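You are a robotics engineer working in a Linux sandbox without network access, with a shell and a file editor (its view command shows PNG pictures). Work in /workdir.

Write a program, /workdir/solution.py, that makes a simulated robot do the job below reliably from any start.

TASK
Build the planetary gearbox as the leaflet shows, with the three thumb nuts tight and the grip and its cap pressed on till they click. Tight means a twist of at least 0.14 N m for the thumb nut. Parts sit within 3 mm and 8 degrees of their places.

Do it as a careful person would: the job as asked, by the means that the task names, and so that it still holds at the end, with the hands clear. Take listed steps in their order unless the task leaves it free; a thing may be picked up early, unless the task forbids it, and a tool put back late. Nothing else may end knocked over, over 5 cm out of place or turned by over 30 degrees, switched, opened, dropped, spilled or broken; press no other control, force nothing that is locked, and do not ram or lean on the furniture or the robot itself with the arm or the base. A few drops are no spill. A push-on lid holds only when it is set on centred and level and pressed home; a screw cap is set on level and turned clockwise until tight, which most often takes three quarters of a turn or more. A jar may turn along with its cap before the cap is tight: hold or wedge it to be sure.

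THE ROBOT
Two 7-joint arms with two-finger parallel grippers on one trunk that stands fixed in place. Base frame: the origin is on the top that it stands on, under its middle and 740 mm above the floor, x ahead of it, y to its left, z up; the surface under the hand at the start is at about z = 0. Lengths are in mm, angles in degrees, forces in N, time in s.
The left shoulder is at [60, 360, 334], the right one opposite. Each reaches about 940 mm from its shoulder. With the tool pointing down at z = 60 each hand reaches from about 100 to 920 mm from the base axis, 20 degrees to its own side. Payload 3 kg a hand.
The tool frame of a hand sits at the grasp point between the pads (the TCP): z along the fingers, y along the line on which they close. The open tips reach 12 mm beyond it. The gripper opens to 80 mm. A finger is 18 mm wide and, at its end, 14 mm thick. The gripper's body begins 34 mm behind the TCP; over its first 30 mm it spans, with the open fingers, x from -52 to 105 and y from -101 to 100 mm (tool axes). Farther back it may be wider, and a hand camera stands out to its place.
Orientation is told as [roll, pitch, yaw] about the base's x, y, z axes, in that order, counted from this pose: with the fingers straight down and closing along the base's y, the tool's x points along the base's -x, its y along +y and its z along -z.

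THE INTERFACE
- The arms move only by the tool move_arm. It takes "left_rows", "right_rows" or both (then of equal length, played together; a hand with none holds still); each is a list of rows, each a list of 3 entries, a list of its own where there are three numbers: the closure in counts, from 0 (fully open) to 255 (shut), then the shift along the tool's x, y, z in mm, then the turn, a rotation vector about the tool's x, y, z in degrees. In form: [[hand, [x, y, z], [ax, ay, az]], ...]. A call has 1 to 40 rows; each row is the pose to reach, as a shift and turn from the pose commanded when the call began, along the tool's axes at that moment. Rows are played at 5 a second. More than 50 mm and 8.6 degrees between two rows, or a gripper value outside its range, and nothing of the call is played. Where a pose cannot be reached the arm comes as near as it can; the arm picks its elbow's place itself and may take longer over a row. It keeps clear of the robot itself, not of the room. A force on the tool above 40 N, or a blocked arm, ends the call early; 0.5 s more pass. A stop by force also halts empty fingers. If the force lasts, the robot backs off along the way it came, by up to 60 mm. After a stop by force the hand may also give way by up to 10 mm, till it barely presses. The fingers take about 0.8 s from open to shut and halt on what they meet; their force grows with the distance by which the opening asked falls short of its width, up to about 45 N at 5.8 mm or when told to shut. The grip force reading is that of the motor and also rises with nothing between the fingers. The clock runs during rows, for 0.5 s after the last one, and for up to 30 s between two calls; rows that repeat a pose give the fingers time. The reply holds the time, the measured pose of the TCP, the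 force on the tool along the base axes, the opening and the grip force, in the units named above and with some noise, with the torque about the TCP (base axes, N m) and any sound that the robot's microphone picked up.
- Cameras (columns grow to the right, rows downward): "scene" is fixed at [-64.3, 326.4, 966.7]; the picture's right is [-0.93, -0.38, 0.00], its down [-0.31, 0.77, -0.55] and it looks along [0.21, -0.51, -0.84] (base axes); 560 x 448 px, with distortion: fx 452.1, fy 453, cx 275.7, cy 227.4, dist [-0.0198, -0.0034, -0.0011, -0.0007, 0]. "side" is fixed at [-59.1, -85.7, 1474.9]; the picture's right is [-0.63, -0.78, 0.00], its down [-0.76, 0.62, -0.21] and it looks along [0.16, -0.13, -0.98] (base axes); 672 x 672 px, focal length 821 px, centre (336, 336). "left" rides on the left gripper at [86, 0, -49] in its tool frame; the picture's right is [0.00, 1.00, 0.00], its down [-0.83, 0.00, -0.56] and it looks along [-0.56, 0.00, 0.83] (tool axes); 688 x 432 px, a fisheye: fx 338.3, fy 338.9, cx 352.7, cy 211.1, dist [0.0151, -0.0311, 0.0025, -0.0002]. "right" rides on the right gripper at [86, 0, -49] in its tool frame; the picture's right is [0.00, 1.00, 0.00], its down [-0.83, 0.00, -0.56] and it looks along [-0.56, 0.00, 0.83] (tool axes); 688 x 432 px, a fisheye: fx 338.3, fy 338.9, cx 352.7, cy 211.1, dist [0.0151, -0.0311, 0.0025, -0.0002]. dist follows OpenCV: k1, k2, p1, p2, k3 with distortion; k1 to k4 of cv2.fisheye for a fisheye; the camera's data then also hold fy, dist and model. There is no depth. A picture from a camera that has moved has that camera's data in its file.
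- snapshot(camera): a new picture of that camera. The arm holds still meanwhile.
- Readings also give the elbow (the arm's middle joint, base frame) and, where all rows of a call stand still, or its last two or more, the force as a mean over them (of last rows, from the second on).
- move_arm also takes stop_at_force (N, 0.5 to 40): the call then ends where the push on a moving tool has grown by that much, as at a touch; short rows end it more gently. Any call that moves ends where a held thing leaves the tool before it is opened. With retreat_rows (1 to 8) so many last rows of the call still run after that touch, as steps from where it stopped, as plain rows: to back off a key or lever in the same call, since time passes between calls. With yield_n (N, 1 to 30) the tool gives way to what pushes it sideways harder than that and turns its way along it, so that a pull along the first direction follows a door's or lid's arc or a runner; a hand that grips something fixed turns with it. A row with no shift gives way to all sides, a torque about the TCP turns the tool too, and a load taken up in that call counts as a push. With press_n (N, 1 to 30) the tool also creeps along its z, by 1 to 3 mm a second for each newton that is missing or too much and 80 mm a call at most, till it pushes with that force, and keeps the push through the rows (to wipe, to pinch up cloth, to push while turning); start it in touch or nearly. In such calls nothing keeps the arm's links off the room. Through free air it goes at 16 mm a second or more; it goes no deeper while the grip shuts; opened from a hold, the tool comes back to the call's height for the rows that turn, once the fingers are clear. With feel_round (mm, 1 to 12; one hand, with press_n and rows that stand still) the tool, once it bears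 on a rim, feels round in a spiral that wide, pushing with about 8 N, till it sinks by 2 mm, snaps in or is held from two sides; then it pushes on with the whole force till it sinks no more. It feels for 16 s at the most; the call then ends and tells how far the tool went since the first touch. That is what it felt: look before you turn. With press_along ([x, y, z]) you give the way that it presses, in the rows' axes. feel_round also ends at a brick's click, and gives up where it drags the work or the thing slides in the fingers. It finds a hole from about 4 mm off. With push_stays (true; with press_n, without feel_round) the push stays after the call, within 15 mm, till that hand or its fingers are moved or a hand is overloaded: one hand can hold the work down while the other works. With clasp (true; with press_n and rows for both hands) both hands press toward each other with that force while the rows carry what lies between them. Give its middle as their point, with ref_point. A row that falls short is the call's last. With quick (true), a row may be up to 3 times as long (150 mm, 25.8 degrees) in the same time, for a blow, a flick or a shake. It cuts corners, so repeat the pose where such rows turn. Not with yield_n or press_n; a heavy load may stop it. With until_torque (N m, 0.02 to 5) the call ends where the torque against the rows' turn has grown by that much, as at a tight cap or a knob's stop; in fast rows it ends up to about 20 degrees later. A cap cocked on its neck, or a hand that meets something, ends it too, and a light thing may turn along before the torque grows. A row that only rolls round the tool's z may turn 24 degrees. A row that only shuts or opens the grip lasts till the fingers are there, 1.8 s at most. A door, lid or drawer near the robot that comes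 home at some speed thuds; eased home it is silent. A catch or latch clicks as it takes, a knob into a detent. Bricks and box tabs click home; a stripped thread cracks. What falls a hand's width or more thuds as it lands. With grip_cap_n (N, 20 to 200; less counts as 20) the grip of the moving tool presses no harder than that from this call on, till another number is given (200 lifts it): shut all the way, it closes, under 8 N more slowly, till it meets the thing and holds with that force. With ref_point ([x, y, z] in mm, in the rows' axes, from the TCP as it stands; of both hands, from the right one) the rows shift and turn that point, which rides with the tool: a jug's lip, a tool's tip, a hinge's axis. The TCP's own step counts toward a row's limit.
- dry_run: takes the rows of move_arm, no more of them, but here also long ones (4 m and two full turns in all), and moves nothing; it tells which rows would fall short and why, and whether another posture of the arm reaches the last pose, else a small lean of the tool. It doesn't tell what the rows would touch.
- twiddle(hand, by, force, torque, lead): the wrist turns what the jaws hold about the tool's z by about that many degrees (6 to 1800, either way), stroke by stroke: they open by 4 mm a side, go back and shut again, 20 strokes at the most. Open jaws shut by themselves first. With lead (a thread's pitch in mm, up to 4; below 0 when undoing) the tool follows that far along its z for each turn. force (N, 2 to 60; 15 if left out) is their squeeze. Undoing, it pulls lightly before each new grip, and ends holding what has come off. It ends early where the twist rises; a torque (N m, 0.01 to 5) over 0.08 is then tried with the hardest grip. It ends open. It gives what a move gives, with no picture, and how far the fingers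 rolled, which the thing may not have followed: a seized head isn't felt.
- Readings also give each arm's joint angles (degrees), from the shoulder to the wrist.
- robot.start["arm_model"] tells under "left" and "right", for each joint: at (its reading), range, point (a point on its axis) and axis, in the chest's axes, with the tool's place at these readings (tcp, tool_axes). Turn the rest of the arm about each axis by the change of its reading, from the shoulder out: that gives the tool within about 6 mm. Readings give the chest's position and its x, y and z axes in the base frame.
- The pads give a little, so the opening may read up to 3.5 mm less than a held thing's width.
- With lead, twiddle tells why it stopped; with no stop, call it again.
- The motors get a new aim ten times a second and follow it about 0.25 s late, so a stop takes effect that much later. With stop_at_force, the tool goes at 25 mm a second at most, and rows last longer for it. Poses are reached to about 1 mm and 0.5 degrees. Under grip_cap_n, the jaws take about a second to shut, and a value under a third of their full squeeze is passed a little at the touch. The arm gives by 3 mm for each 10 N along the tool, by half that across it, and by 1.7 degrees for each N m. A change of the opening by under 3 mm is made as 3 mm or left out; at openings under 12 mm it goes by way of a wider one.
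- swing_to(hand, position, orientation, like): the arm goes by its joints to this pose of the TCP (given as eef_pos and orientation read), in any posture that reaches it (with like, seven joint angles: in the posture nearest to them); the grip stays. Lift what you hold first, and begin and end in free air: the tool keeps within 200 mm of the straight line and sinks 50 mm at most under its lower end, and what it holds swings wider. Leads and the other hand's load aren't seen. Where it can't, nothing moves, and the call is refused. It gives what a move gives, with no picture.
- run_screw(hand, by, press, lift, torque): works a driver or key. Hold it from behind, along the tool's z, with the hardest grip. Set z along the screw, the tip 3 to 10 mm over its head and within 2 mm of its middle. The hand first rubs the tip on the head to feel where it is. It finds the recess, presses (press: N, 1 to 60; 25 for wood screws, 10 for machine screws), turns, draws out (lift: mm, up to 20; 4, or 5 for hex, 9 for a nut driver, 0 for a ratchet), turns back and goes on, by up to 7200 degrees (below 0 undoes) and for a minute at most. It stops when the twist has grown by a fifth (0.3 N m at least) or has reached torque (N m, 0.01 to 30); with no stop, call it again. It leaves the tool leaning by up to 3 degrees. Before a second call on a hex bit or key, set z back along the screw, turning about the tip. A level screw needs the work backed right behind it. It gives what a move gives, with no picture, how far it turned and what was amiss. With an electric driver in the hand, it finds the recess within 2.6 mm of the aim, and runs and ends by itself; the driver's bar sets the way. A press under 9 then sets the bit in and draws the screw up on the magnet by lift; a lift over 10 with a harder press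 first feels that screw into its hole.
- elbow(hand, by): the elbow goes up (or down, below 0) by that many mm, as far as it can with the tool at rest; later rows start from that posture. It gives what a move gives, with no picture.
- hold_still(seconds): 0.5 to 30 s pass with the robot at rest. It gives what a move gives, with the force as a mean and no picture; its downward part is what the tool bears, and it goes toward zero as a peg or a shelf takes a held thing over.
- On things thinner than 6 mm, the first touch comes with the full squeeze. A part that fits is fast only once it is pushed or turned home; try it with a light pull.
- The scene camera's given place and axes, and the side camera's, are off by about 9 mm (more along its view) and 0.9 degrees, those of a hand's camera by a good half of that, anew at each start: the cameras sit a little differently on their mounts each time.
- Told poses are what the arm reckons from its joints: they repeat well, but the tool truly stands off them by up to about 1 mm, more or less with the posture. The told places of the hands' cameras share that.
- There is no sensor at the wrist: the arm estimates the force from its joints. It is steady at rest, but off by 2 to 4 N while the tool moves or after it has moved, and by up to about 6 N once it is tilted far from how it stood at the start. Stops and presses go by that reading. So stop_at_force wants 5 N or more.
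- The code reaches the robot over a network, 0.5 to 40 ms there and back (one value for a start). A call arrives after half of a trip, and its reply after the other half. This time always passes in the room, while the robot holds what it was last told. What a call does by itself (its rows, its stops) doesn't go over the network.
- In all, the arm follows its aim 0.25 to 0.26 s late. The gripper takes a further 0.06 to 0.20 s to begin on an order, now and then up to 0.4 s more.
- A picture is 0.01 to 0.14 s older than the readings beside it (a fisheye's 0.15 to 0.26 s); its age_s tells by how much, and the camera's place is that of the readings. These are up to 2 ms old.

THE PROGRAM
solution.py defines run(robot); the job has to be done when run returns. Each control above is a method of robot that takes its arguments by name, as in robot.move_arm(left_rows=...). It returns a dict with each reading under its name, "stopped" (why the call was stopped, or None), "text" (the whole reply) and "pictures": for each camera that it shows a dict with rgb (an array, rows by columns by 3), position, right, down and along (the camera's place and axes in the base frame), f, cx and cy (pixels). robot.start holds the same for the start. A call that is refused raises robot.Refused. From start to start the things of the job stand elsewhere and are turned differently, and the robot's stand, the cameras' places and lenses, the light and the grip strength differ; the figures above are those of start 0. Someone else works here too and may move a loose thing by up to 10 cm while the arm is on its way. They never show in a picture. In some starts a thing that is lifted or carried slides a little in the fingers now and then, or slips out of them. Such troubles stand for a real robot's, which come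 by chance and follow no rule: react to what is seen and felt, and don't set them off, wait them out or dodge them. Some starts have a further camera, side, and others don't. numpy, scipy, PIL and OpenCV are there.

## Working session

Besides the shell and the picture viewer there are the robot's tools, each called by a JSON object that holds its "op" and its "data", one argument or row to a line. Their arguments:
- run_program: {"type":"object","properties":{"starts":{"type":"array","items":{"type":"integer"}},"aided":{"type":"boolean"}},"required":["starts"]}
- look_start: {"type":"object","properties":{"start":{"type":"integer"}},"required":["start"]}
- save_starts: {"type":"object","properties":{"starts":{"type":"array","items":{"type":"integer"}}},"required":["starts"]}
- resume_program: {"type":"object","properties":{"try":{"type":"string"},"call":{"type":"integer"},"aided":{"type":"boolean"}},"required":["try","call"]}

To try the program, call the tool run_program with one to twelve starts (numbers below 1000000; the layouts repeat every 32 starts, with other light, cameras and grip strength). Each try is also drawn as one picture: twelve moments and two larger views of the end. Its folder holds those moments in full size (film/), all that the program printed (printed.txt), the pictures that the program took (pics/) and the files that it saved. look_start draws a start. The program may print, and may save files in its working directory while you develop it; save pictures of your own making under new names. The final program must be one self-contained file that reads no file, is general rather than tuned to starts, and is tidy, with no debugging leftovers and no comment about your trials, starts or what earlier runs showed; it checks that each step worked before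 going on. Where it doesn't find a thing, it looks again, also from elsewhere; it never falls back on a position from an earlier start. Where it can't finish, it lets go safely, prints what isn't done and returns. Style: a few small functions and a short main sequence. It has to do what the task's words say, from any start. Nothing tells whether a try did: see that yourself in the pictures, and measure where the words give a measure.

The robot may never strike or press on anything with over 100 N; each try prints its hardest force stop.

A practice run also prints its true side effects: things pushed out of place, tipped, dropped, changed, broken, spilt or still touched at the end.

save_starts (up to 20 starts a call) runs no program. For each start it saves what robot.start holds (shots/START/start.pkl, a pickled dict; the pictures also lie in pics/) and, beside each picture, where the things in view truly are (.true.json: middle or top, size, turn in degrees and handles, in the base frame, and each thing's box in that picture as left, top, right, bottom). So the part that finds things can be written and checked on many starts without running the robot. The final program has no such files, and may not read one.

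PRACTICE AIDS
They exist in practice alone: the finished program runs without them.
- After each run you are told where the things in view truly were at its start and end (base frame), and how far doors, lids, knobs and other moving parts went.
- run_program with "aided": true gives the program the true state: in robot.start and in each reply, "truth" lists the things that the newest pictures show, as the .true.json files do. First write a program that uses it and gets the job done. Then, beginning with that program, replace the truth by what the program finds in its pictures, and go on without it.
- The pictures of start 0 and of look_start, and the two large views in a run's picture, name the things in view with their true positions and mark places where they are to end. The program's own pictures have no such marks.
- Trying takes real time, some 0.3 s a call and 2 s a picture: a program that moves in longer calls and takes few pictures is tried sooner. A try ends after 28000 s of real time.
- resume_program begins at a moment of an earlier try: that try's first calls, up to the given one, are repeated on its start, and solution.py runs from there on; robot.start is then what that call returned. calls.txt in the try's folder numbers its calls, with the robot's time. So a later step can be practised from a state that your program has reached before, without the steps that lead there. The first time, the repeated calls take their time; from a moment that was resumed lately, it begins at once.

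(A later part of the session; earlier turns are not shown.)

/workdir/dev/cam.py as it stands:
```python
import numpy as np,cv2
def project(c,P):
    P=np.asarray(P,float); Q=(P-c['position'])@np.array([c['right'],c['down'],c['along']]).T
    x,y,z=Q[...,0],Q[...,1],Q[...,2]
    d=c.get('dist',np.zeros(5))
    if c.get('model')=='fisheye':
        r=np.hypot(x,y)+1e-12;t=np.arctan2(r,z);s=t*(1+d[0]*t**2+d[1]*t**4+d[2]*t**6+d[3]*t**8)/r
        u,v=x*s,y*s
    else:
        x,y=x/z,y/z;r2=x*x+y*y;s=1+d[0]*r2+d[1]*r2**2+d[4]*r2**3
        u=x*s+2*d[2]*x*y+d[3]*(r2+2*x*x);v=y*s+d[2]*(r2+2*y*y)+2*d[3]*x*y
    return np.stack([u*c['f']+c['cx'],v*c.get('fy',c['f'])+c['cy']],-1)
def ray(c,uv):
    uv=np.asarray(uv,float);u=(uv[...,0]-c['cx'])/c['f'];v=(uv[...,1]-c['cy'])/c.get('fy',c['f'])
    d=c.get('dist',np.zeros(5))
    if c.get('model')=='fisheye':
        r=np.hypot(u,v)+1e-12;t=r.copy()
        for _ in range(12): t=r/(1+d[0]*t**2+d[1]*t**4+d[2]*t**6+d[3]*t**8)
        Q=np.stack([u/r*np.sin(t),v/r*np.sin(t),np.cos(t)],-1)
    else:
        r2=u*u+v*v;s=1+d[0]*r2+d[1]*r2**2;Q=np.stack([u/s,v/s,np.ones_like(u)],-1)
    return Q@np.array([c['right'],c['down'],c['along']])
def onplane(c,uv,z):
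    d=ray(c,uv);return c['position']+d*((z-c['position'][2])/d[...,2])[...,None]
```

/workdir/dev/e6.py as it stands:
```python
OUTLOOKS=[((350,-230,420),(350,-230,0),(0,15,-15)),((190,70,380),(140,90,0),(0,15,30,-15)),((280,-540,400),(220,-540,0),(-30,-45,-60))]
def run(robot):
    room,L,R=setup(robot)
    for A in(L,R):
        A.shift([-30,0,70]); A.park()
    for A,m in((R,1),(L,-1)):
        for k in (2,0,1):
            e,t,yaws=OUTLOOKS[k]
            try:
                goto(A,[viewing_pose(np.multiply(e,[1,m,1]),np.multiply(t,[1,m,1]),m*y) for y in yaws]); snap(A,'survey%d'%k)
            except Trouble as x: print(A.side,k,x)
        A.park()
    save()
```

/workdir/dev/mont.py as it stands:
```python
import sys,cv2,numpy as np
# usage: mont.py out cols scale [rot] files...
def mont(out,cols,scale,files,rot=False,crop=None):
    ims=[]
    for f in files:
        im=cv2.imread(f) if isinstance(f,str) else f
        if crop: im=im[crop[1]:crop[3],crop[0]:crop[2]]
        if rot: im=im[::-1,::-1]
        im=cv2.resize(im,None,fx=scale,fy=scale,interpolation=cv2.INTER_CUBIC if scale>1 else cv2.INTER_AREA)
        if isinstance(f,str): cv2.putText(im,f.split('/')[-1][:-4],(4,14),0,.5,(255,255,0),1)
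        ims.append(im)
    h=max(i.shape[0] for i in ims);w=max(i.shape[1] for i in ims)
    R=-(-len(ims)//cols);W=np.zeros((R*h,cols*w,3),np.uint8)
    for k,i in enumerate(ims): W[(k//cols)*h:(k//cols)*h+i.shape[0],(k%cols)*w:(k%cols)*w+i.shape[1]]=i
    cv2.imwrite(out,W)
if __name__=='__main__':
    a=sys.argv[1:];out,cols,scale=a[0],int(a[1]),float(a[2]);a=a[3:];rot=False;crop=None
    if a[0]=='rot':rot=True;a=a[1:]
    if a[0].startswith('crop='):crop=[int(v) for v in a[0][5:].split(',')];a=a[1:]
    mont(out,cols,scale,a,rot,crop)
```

{"op": "run_program", "data": {
  "starts": [39,48,53,63,37,47]
}}

```text
start 39: the program ran to its end; ended at 26 s after 18 calls; force stops 0; side effects: none; picture: runs/009_start39/film.png
truly, at the start (base frame, mm): skate bearing middle [177.0, -68.0, 19.0], turned -74.0 degrees; skate bearing middle [187.0, -102.0, 19.0], turned -74.0 degrees; skate bearing middle [197.0, -137.0, 19.0], turned -74.0 degrees; skate bearing middle [207.0, -171.0, 19.0], turned -74.0 degrees; sun gear middle [218.0, 12.0, 23.0], turned -122.0 degrees; planet gear middle [353.0, -108.0, 12.0], turned 178.0 degrees; planet gear middle [453.0, -236.0, 12.0], turned 147.0 degrees; planet gear middle [352.0, -23.0, 12.0], turned -136.0 degrees; ring gear middle [213.0, 345.0, 8.0], turned -14.0 degrees; three-armed bridge middle [429.0, 225.0, 13.0], turned -16.0 degrees; thumb nut middle [57.0, 467.0, 7.0], turned 18.0 degrees; thumb nut middle [434.0, 522.0, 7.0], turned -180.0 degrees; thumb nut middle [425.0, 423.0, 7.0], turned -86.0 degrees; hand grip middle [264.0, -277.0, 18.0], turned -165.0 degrees; centre cap middle [276.0, -157.0, 8.0], turned 80.0 degrees; notebook middle [620.0, 580.0, 7.0], turned -12.0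 degrees
truly, at the end (base frame, mm): skate bearing middle [177.0, -68.0, 19.0], turned -74.0 degrees; skate bearing middle [187.0, -102.0, 19.0], turned -74.0 degrees; skate bearing middle [197.0, -137.0, 19.0], turned -74.0 degrees; skate bearing middle [207.0, -171.0, 19.0], turned -74.0 degrees; sun gear middle [218.0, 12.0, 23.0], turned -122.0 degrees; planet gear middle [353.0, -108.0, 12.0], turned 178.0 degrees; planet gear middle [453.0, -236.0, 12.0], turned 147.0 degrees; planet gear middle [352.0, -23.0, 12.0], turned -136.0 degrees; ring gear middle [213.0, 345.0, 8.0], turned -14.0 degrees; three-armed bridge middle [429.0, 225.0, 13.0], turned -16.0 degrees; thumb nut middle [57.0, 467.0, 7.0], turned 18.0 degrees; thumb nut middle [434.0, 522.0, 7.0], turned -180.0 degrees; thumb nut middle [425.0, 423.0, 7.0], turned -86.0 degrees; hand grip middle [264.0, -277.0, 18.0], turned -165.0 degrees; centre cap middle [276.0, -157.0, 8.0], turned 80.0 degrees

start 48: the program ran to its end; ended at 28 s after 18 calls; force stops 1, the hardest at 82 N; side effects: none; picture: runs/009_start48/film.png
truly, at the start (base frame, mm): skate bearing middle [252.0, -343.0, 19.0], turned -89.0 degrees; skate bearing middle [252.0, -379.0, 19.0], turned -89.0 degrees; skate bearing middle [253.0, -415.0, 19.0], turned -89.0 degrees; skate bearing middle [253.0, -451.0, 19.0], turned -89.0 degrees; sun gear middle [387.0, -490.0, 23.0], turned 58.0 degrees; planet gear middle [455.0, -392.0, 12.0], turned 59.0 degrees; planet gear middle [474.0, -487.0, 12.0], turned 156.0 degrees; planet gear middle [193.0, -208.0, 12.0], turned 53.0 degrees; ring gear middle [184.0, -59.0, 8.0], turned 17.0 degrees; three-armed bridge middle [385.0, 10.0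, 13.0], turned -124.0 degrees; thumb nut middle [289.0, 168.0, 7.0], turned -35.0 degrees; thumb nut middle [156.0, 146.0, 7.0], turned 149.0 degrees; thumb nut middle [374.0, 187.0, 7.0], turned -143.0 degrees; hand grip middle [54.0, -510.0, 18.0], turned -113.0 degrees; centre cap middle [172.0, -368.0, 8.0], turned 114.0 degrees; gearbox leaflet middle [630.0, -234.0, 133.0], turned -89.0 degrees
truly, at the end (base frame, mm): skate bearing middle [252.0, -343.0, 19.0], turned -89.0 degrees; skate bearing middle [252.0, -379.0, 19.0], turned -89.0 degrees; skate bearing middle [253.0, -415.0, 19.0], turned -89.0 degrees; skate bearing middle [253.0, -451.0, 19.0], turned -89.0 degrees; sun gear middle [387.0, -490.0, 23.0], turned 58.0 degrees; planet gear middle [455.0, -392.0, 12.0], turned 59.0 degrees; planet gear middle [474.0, -487.0, 12.0], turned 156.0 degrees; planet gear middle [193.0, -208.0, 12.0], turned 53.0 degrees; ring gear middle [184.0, -59.0, 8.0], turned 17.0 degrees; three-armed bridge middle [385.0, 10.0, 13.0], turned -124.0 degrees; thumb nut middle [289.0, 168.0, 7.0], turned -35.0 degrees; thumb nut middle [156.0, 146.0, 7.0], turned 149.0 degrees; thumb nut middle [374.0, 187.0, 7.0], turned -143.0 degrees; hand grip middle [54.0, -510.0, 18.0], turned -113.0 degrees; centre cap middle [172.0, -368.0, 8.0], turned 114.0 degrees
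left 2 stopped (left hand): the force on the tool passed its limit at 82 N (the readings are from after the stop); the commanded pose is now the measured one

start 53: the program ran to its end; ended at 25 s after 18 calls; force stops 0; side effects: none; picture: runs/009_start53/film.png
truly, at the start (base frame, mm): skate bearing middle [245.0, -26.0, 19.0], turned -61.0 degrees; skate bearing middle [263.0, -57.0, 19.0], turned -61.0 degrees; skate bearing middle [280.0, -89.0, 19.0], turned -61.0 degrees; skate bearing middle [297.0, -121.0, 19.0], turned -61.0 degrees; sun gear middle [173.0, 118.0, 23.0], turned 12.0 degrees; planet gear middle [95.0, 42.0, 12.0], turned -65.0 degrees; planet gear middle [190.0, -221.0, 12.0], turned 127.0 degrees; planet gear middle [458.0, -97.0, 12.0], turned -1.0 degrees; ring gear middle [274.0, 319.0, 8.0], turned 59.0 degrees; three-armed bridge middle [457.0, 270.0, 13.0], turned -80.0 degrees; thumb nut middle [298.0, 514.0, 7.0], turned 17.0 degrees; thumb nut middle [111.0, 461.0, 7.0], turned -2.0 degrees; thumb nut middle [548.0, 321.0, 7.0], turned 175.0 degrees; hand grip middle [398.0, -202.0, 18.0], turned 140.0 degrees; centre cap middle [452.0, 117.0, 8.0], turned 100.0 degrees; gearbox leaflet middle [620.0, 27.0, 133.0], turned -90.0 degrees
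truly, at the end (base frame, mm): skate bearing middle [245.0, -26.0, 19.0], turned -61.0 degrees; skate bearing middle [263.0, -57.0, 19.0], turned -61.0 degrees; skate bearing middle [280.0, -89.0, 19.0], turned -61.0 degrees; skate bearing middle [297.0, -121.0, 19.0], turned -61.0 degrees; sun gear middle [173.0, 118.0, 23.0], turned 12.0 degrees; planet gear middle [95.0, 42.0, 12.0], turned -65.0 degrees; planet gear middle [190.0, -221.0, 12.0], turned 127.0 degrees; planet gear middle [458.0, -97.0, 12.0], turned -1.0 degrees; ring gear middle [274.0, 319.0, 8.0], turned 59.0 degrees; three-armed bridge middle [457.0, 270.0, 13.0], turned -80.0 degrees; thumb nut middle [298.0, 514.0, 7.0], turned 17.0 degrees; thumb nut middle [111.0, 461.0, 7.0], turned -2.0 degrees; thumb nut middle [548.0, 321.0, 7.0], turned 175.0 degrees; hand grip middle [398.0, -202.0, 18.0], turned 140.0 degrees; centre cap middle [452.0, 117.0, 8.0], turned 100.0 degrees

start 63: the program ran to its end; ended at 26 s after 18 calls; force stops 0; side effects: none; picture: runs/009_start63/film.png
truly, at the start (base frame, mm): skate bearing middle [219.0, -217.0, 19.0], turned -92.0 degrees; skate bearing middle [218.0, -253.0, 19.0], turned -92.0 degrees; skate bearing middle [217.0, -289.0, 19.0], turned -92.0 degrees; skate bearing middle [215.0, -325.0, 19.0], turned -92.0 degrees; sun gear middle [314.0, -159.0, 23.0], turned -161.0 degrees; planet gear middle [117.0, -107.0, 12.0], turned -107.0 degrees; planet gear middle [300.0, -254.0, 12.0], turned 117.0 degrees; planet gear middle [275.0, -436.0, 12.0], turned -38.0 degrees; ring gear middle [252.0, 179.0, 8.0], turned 71.0 degrees; three-armed bridge middle [311.0, 439.0, 13.0], turned -7.0 degrees; thumb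 nut middle [276.0, 313.0, 7.0], turned 51.0 degrees; thumb nut middle [119.0, 239.0, 7.0], turned 123.0 degrees; thumb nut middle [453.0, 235.0, 7.0], turned -100.0 degrees; hand grip middle [433.0, -39.0, 18.0], turned 89.0 degrees; centre cap middle [18.0, -256.0, 8.0], turned 120.0 degrees; gearbox leaflet middle [582.0, 6.0, 133.0], turned -91.0 degrees
truly, at the end (base frame, mm): skate bearing middle [219.0, -217.0, 19.0], turned -92.0 degrees; skate bearing middle [218.0, -253.0, 19.0], turned -92.0 degrees; skate bearing middle [217.0, -289.0, 19.0], turned -92.0 degrees; skate bearing middle [215.0, -325.0, 19.0], turned -92.0 degrees; sun gear middle [314.0, -159.0, 23.0], turned -161.0 degrees; planet gear middle [117.0, -107.0, 12.0], turned -107.0 degrees; planet gear middle [300.0, -254.0, 12.0], turned 117.0 degrees; planet gear middle [275.0, -436.0, 12.0], turned -38.0 degrees; ring gear middle [252.0, 179.0, 8.0], turned 71.0 degrees; three-armed bridge middle [311.0, 439.0, 13.0], turned -7.0 degrees; thumb nut middle [276.0, 313.0, 7.0], turned 51.0 degrees; thumb nut middle [119.0, 239.0, 7.0], turned 123.0 degrees; thumb nut middle [453.0, 235.0, 7.0], turned -100.0 degrees; hand grip middle [433.0, -39.0, 18.0], turned 89.0 degrees; centre cap middle [18.0, -256.0, 8.0], turned 120.0 degrees

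start 37: the program ran to its end; ended at 26 s after 18 calls; force stops 0; side effects: none; picture: runs/009_start37/film.png
truly, at the start (base frame, mm): skate bearing middle [247.0, -32.0, 19.0], turned -65.0 degrees; skate bearing middle [263.0, -64.0, 19.0], turned -65.0 degrees; skate bearing middle [278.0, -97.0, 19.0], turned -65.0 degrees; skate bearing middle [293.0, -129.0, 19.0], turned -65.0 degrees; sun gear middle [110.0, 10.0, 23.0], turned -10.0 degrees; planet gear middle [156.0, -264.0, 12.0], turned -115.0 degrees; planet gear middle [56.0, -94.0, 12.0], turned 108.0 degrees; planet gear middle [429.0, -192.0, 12.0], turned 77.0 degrees; ring gear middle [319.0, 349.0, 8.0], turned -133.0 degrees; three-armed bridge middle [394.0, -31.0, 13.0], turned 103.0 degrees; thumb nut middle [205.0, 524.0, 7.0], turned 86.0 degrees; thumb nut middle [203.0, 150.0, 7.0], turned -172.0 degrees; thumb nut middle [120.0, 88.0, 7.0], turned -158.0 degrees; hand grip middle [244.0, 53.0, 18.0], turned -39.0 degrees; centre cap middle [312.0, -312.0, 8.0], turned -110.0 degrees; gearbox leaflet middle [627.0, 126.0, 133.0], turned -94.0 degrees
truly, at the end (base frame, mm): skate bearing middle [247.0, -32.0, 19.0], turned -65.0 degrees; skate bearing middle [263.0, -64.0, 19.0], turned -65.0 degrees; skate bearing middle [278.0, -97.0, 19.0], turned -65.0 degrees; skate bearing middle [293.0, -129.0, 19.0], turned -65.0 degrees; sun gear middle [110.0, 10.0, 23.0], turned -10.0 degrees; planet gear middle [156.0, -264.0, 12.0], turned -115.0 degrees; planet gear middle [56.0, -94.0, 12.0], turned 108.0 degrees; planet gear middle [429.0, -192.0, 12.0], turned 77.0 degrees; ring gear middle [319.0, 349.0, 8.0], turned -133.0 degrees; three-armed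 bridge middle [394.0, -31.0, 13.0], turned 103.0 degrees; thumb nut middle [205.0, 524.0, 7.0], turned 86.0 degrees; thumb nut middle [203.0, 150.0, 7.0], turned -172.0 degrees; thumb nut middle [120.0, 88.0, 7.0], turned -158.0 degrees; hand grip middle [244.0, 53.0, 18.0], turned -39.0 degrees; centre cap middle [312.0, -312.0, 8.0], turned -110.0 degrees

start 47: the program ran to its end; ended at 24 s after 18 calls; force stops 0; side effects: none; picture: runs/009_start47/film.png
truly, at the start (base frame, mm): skate bearing middle [191.0, -95.0, 19.0], turned -94.0 degrees; skate bearing middle [188.0, -131.0, 19.0], turned -94.0 degrees; skate bearing middle [186.0, -167.0, 19.0], turned -94.0 degrees; skate bearing middle [183.0, -203.0, 19.0], turned -94.0 degrees; sun gear middle [69.0, 141.0, 23.0], turned 144.0 degrees; planet gear middle [358.0, -186.0, 12.0], turned 103.0 degrees; planet gear middle [360.0, -94.0, 12.0], turned 123.0 degrees; planet gear middle [54.0, -202.0, 12.0], turned 174.0 degrees; ring gear middle [257.0, 282.0, 8.0], turned -7.0 degrees; three-armed bridge middle [468.0, 303.0, 13.0], turned -65.0 degrees; thumb nut middle [100.0, 225.0, 7.0], turned -169.0 degrees; thumb nut middle [307.0, 414.0, 7.0], turned -132.0 degrees; thumb nut middle [439.0, 433.0, 7.0], turned 157.0 degrees; hand grip middle [76.0, -106.0, 18.0], turned -65.0 degrees; centre cap middle [164.0, -273.0, 8.0], turned -162.0 degrees; gearbox leaflet middle [569.0, -15.0, 133.0], turned -87.0 degrees
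truly, at the end (base frame, mm): skate bearing middle [191.0, -95.0, 19.0], turned -94.0 degrees; skate bearing middle [188.0, -131.0, 19.0], turned -94.0 degrees; skate bearing middle [186.0, -167.0, 19.0], turned -94.0 degrees; skate bearing middle [183.0, -203.0, 19.0], turned -94.0 degrees; sun gear middle [69.0, 141.0, 23.0], turned 144.0 degrees; planet gear middle [358.0, -186.0, 12.0], turned 103.0 degrees; planet gear middle [360.0, -94.0, 12.0], turned 123.0 degrees; planet gear middle [54.0, -202.0, 12.0], turned 174.0 degrees; ring gear middle [257.0, 282.0, 8.0], turned -7.0 degrees; three-armed bridge middle [468.0, 303.0, 13.0], turned -65.0 degrees; thumb nut middle [100.0, 225.0, 7.0], turned -169.0 degrees; thumb nut middle [307.0, 414.0, 7.0], turned -132.0 degrees; thumb nut middle [439.0, 433.0, 7.0], turned 157.0 degrees; hand grip middle [76.0, -106.0, 18.0], turned -65.0 degrees; centre cap middle [164.0, -273.0, 8.0], turned -162.0 degrees
```

```bash
ls /workdir/runs
```

```text
003_start0
004_start23
005_start23
006_start23
007_start23
008_start23
009_start37
009_start39
009_start47
009_start48
009_start53
009_start63
```

```bash
cd /workdir/dev
cat ../runs/009_start48/calls.txt | tr '\n' ';'; ls ../runs/009_start48/film; python3 - <<'E'
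import pickle,cv2
from mont import mont
L=pickle.load(open('../runs/009_start48/log.pkl','rb'))
print([(l['cam'],l['tag']) for l in L])
import glob
f=sorted(glob.glob('../runs/009_start48/film/*'))
mont('/tmp/a.png',3,.9,[cv2.imread(f[7]),cv2.imread(f[8]),L[3]['pic']['rgb'][::-1,::-1,::-1].copy()])
E
```

```text
1 1.5 s move_arm;2 4.1 s swing_to;3 5.0 s move_arm;4 6.7 s swing_to;5 8.5 s swing_to;6 10.6 s swing_to;7 10.7 s snapshot;8 13.2 s swing_to;9 13.2 s snapshot;10 15.2 s swing_to;11 15.2 s snapshot;12 18.4 s swing_to;13 20.1 s swing_to;14 22.3 s swing_to;15 22.3 s snapshot;16 24.9 s swing_to;17 25.0 s snapshot;18 28.1 s swing_to;00_0s.png
01_0s.png
02_7s.png
03_7s.png
04_13s.png
05_13s.png
06_18s.png
07_18s.png
08_25s.png
09_25s.png
10_28s.png
11_28s.png
[('right', 'survey2'), ('right', 'survey0'), ('right', 'survey1'), ('left', 'survey0'), ('left', 'survey1')]
```

View /tmp/a.png

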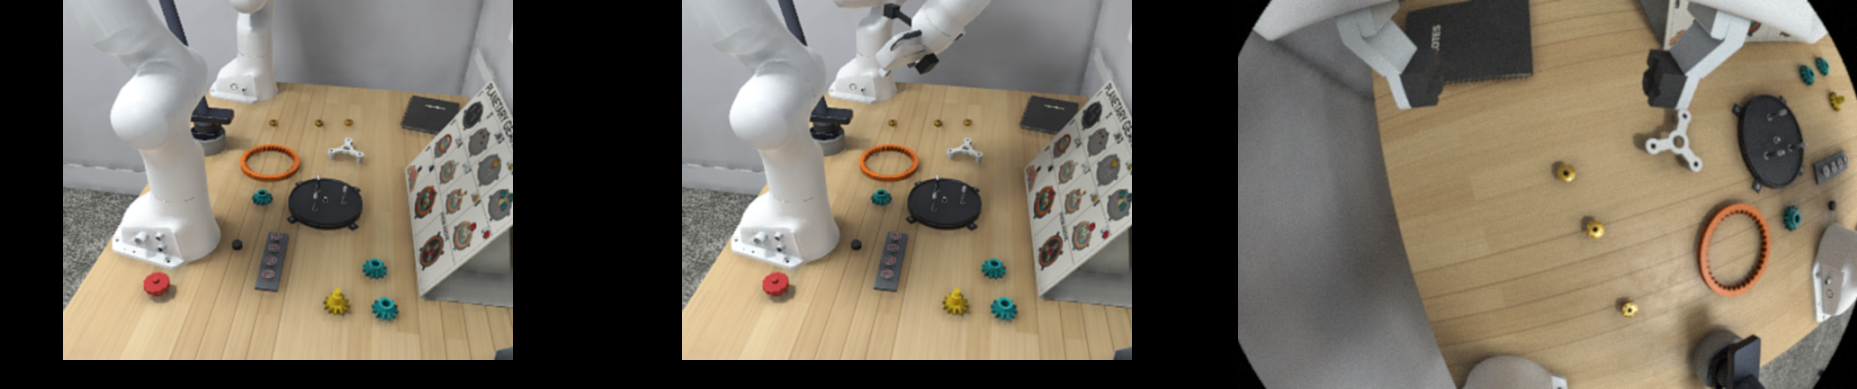

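```bash
cd /workdir/dev; python3 - <<'E'
import pickle,cv2,numpy as np
from mont import mont
from cam import *
ims=[]
for s,cams,yc in((23,('left','side','scene'),0),(16,('left','scene'),-200),(4,('side',),200)):
  st=pickle.load(open(f'../shots/{s}/start.pkl','rb'))
  for cam in cams:
    c=st['pictures'][cam];im=(255*(c['rgb'][...,::-1]/255.)**.8).astype('u1').copy()
    for (x,y),col in(((807,1000),(0,0,255)),((807,850),(0,255,0)),((850,900),(255,0,0))):
        P=np.c_[np.full(60,x),np.full(60,y+yc),np.linspace(-740,700,60)]
        ok=(P-c['position'])@c['along']>50
        for u in project(c,P[ok]): cv2.circle(im,tuple(u.astype(int)),1,col,-1)
    ims.append(im[:450])
mont('/tmp/a.png',3,.9,ims)
E
```

```text
(no output)
```

View /tmp/a.png

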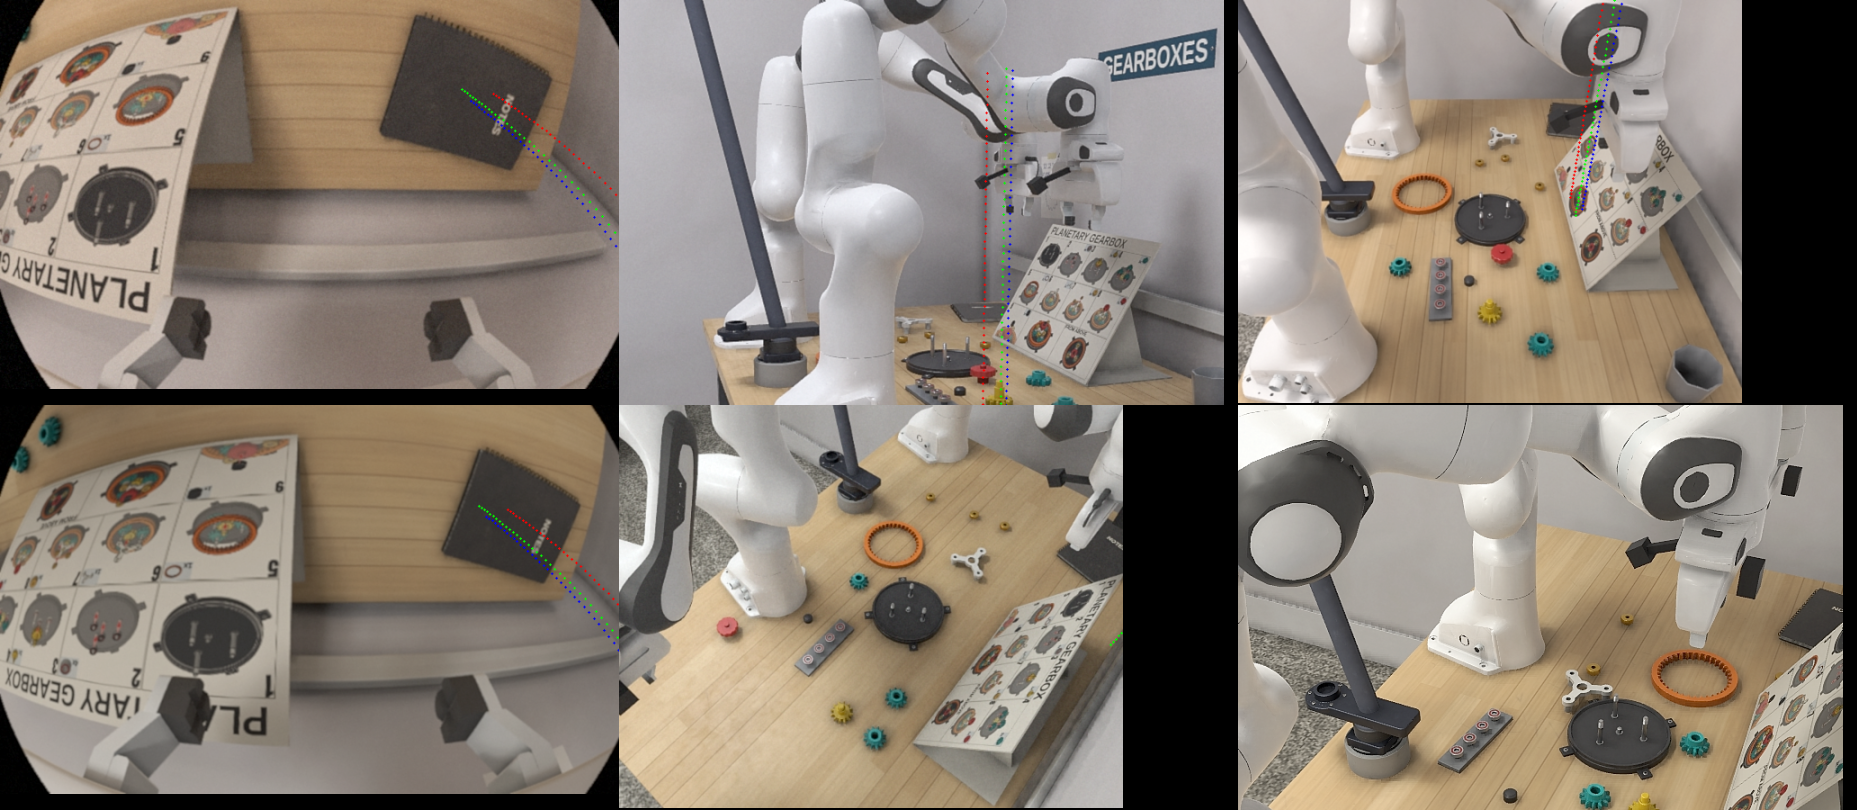

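```bash
cd /workdir; ls dev runs; cat dev/s1_basics.py dev/s2_room.py
```

```text
dev:
ba.py
cal23_left.pkl
cal23_right.pkl
cam.py
devlib.py
e1.py
e2.py
e3.py
e4.py
e5.py
e6.py
lib0.py
mk.sh
mont.py
off.py
ovl.py
prof.py
s1_basics.py
s2_room.py
s3_arm.py

runs:
003_start0
004_start23
005_start23
006_start23
007_start23
008_start23
009_start37
009_start39
009_start47
009_start48
009_start53
009_start63
"""Builds the planetary gearbox of the leaflet with two arms and their hand cameras.

Lengths are in mm and angles in degrees; a pose is a 4 x 4 matrix in the base frame.
"""
import cv2
import numpy as np
from scipy import ndimage
from scipy.optimize import least_squares
from scipy.spatial.transform import Rotation

UP = np.array([0.0, 0.0, 1.0])


class Trouble(Exception):
    """A step did not work out; it may be tried again."""


def frame(position=(0, 0, 0), rotvec=(0, 0, 0)):
    result = np.eye(4)
    result[:3, :3] = Rotation.from_rotvec(rotvec, degrees=True).as_matrix()
    result[:3, 3] = position
    return result


def tool_pose(position, yaw=0.0, pitch=0.0, roll=0.0):
    """The tool's pose for an orientation as the robot tells it."""
    result = frame(position)
    result[:3, :3] = Rotation.from_euler("xyz", [roll, pitch, yaw], degrees=True).as_matrix() * [-1, 1, -1]
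    return result


MOUNT = np.array([[0, -0.8269, -0.5623, 86], [1, 0, 0, 0], [0, -0.5623, 0.8269, -49], [0, 0, 0, 1]])


def viewing_pose(eye, target, yaw):
    """The tool's pose that has its camera at the eye, looking at the target, turned by about that yaw."""
    along = np.subtract(target, eye) / length(np.subtract(target, eye))
    down = np.cross(along, polar(1, yaw + 90))
    down /= length(down)
    camera = frame(eye)
    camera[:3, :3] = np.transpose([np.cross(down, along), down, along])
    return camera @ np.linalg.inv(MOUNT)


def carry(pose, points):
    return np.asarray(points, float) @ pose[:3, :3].T + pose[:3, 3]


def polar(radius, angle, height=0.0):
    radius, angle, height = np.broadcast_arrays(radius, np.radians(angle), height)
    return np.stack([radius * np.cos(angle), radius * np.sin(angle), height], -1)


def bearing_of(vector):
    return np.degrees(np.arctan2(vector[..., 1], vector[..., 0]))


def wrap(angle, period=360.0):
    return (angle + period / 2) % period - period / 2


def length(vectors):
    return np.linalg.norm(vectors, axis=-1)


# ---------------------------------------------------------------- what the arms must keep clear of

def chain(start, end, radius, count):
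    """Balls (x, y, z, radius) in a row."""
    return np.c_[np.linspace(start, end, count), np.full(count, radius)]


def ball_gaps(balls, others):
    """For each ball, the gap to the nearest of the others."""
    squares = (balls[..., :3] ** 2).sum(-1)[..., None] + (others[:, :3] ** 2).sum(-1) \
        - 2 * balls[..., :3] @ others[:, :3].T
    return (np.sqrt(np.maximum(squares, 0)) - others[:, 3]).min(-1) - balls[..., 3]


def drum_gaps(balls, drums):
    """For each ball, the gap to the nearest of some upright drums (x, y, radius, height)."""
    beside = length(balls[..., None, :2] - drums[:, :2]) - drums[:, 2]
    above = balls[..., None, 2] - drums[:, 3]
    outside = np.hypot(np.maximum(beside, 0), np.maximum(above, 0))
    return (outside + np.minimum(np.maximum(beside, above), 0)).min(-1) - balls[..., 3]


MAST = np.vstack([chain((-95, 0, 111), (52, 0, 111), 25, 8), chain((0, 0, 70), (-170, 0, 1000), 24, 36)])
MAST_FOOT = np.array([[-3, 0, 51, 53], [-3, 0, 40, 100]], float)
LEAFLET_SLOPE = np.array([-0.81, 0.0, 0.587])
LEAFLET_HEIGHT = 265


class Room:
    """The walls, the clutter along the table's far edge, the leaflet and what stands on the table."""

    def __init__(self):
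        self.leaflet = (430.0, -600.0, 600.0)
        self.drums = np.array([[0, 0, 0, 0]], float)

    def gaps(self, balls):
        x, y, z, radius = np.moveaxis(balls, -1, 0)
        foot, right, left = self.leaflet
        leaflet = np.maximum.reduce([LEAFLET_SLOPE[0] * (x - foot) + LEAFLET_SLOPE[2] * z,
                                     z - LEAFLET_HEIGHT, right - y, y - left])
        clutter = np.maximum(610 - x, z - 75)
        nearest = np.minimum.reduce([z, 790 - x, 780 - y, leaflet, clutter]) - radius
        return np.minimum(nearest, drum_gaps(balls, self.drums))
```

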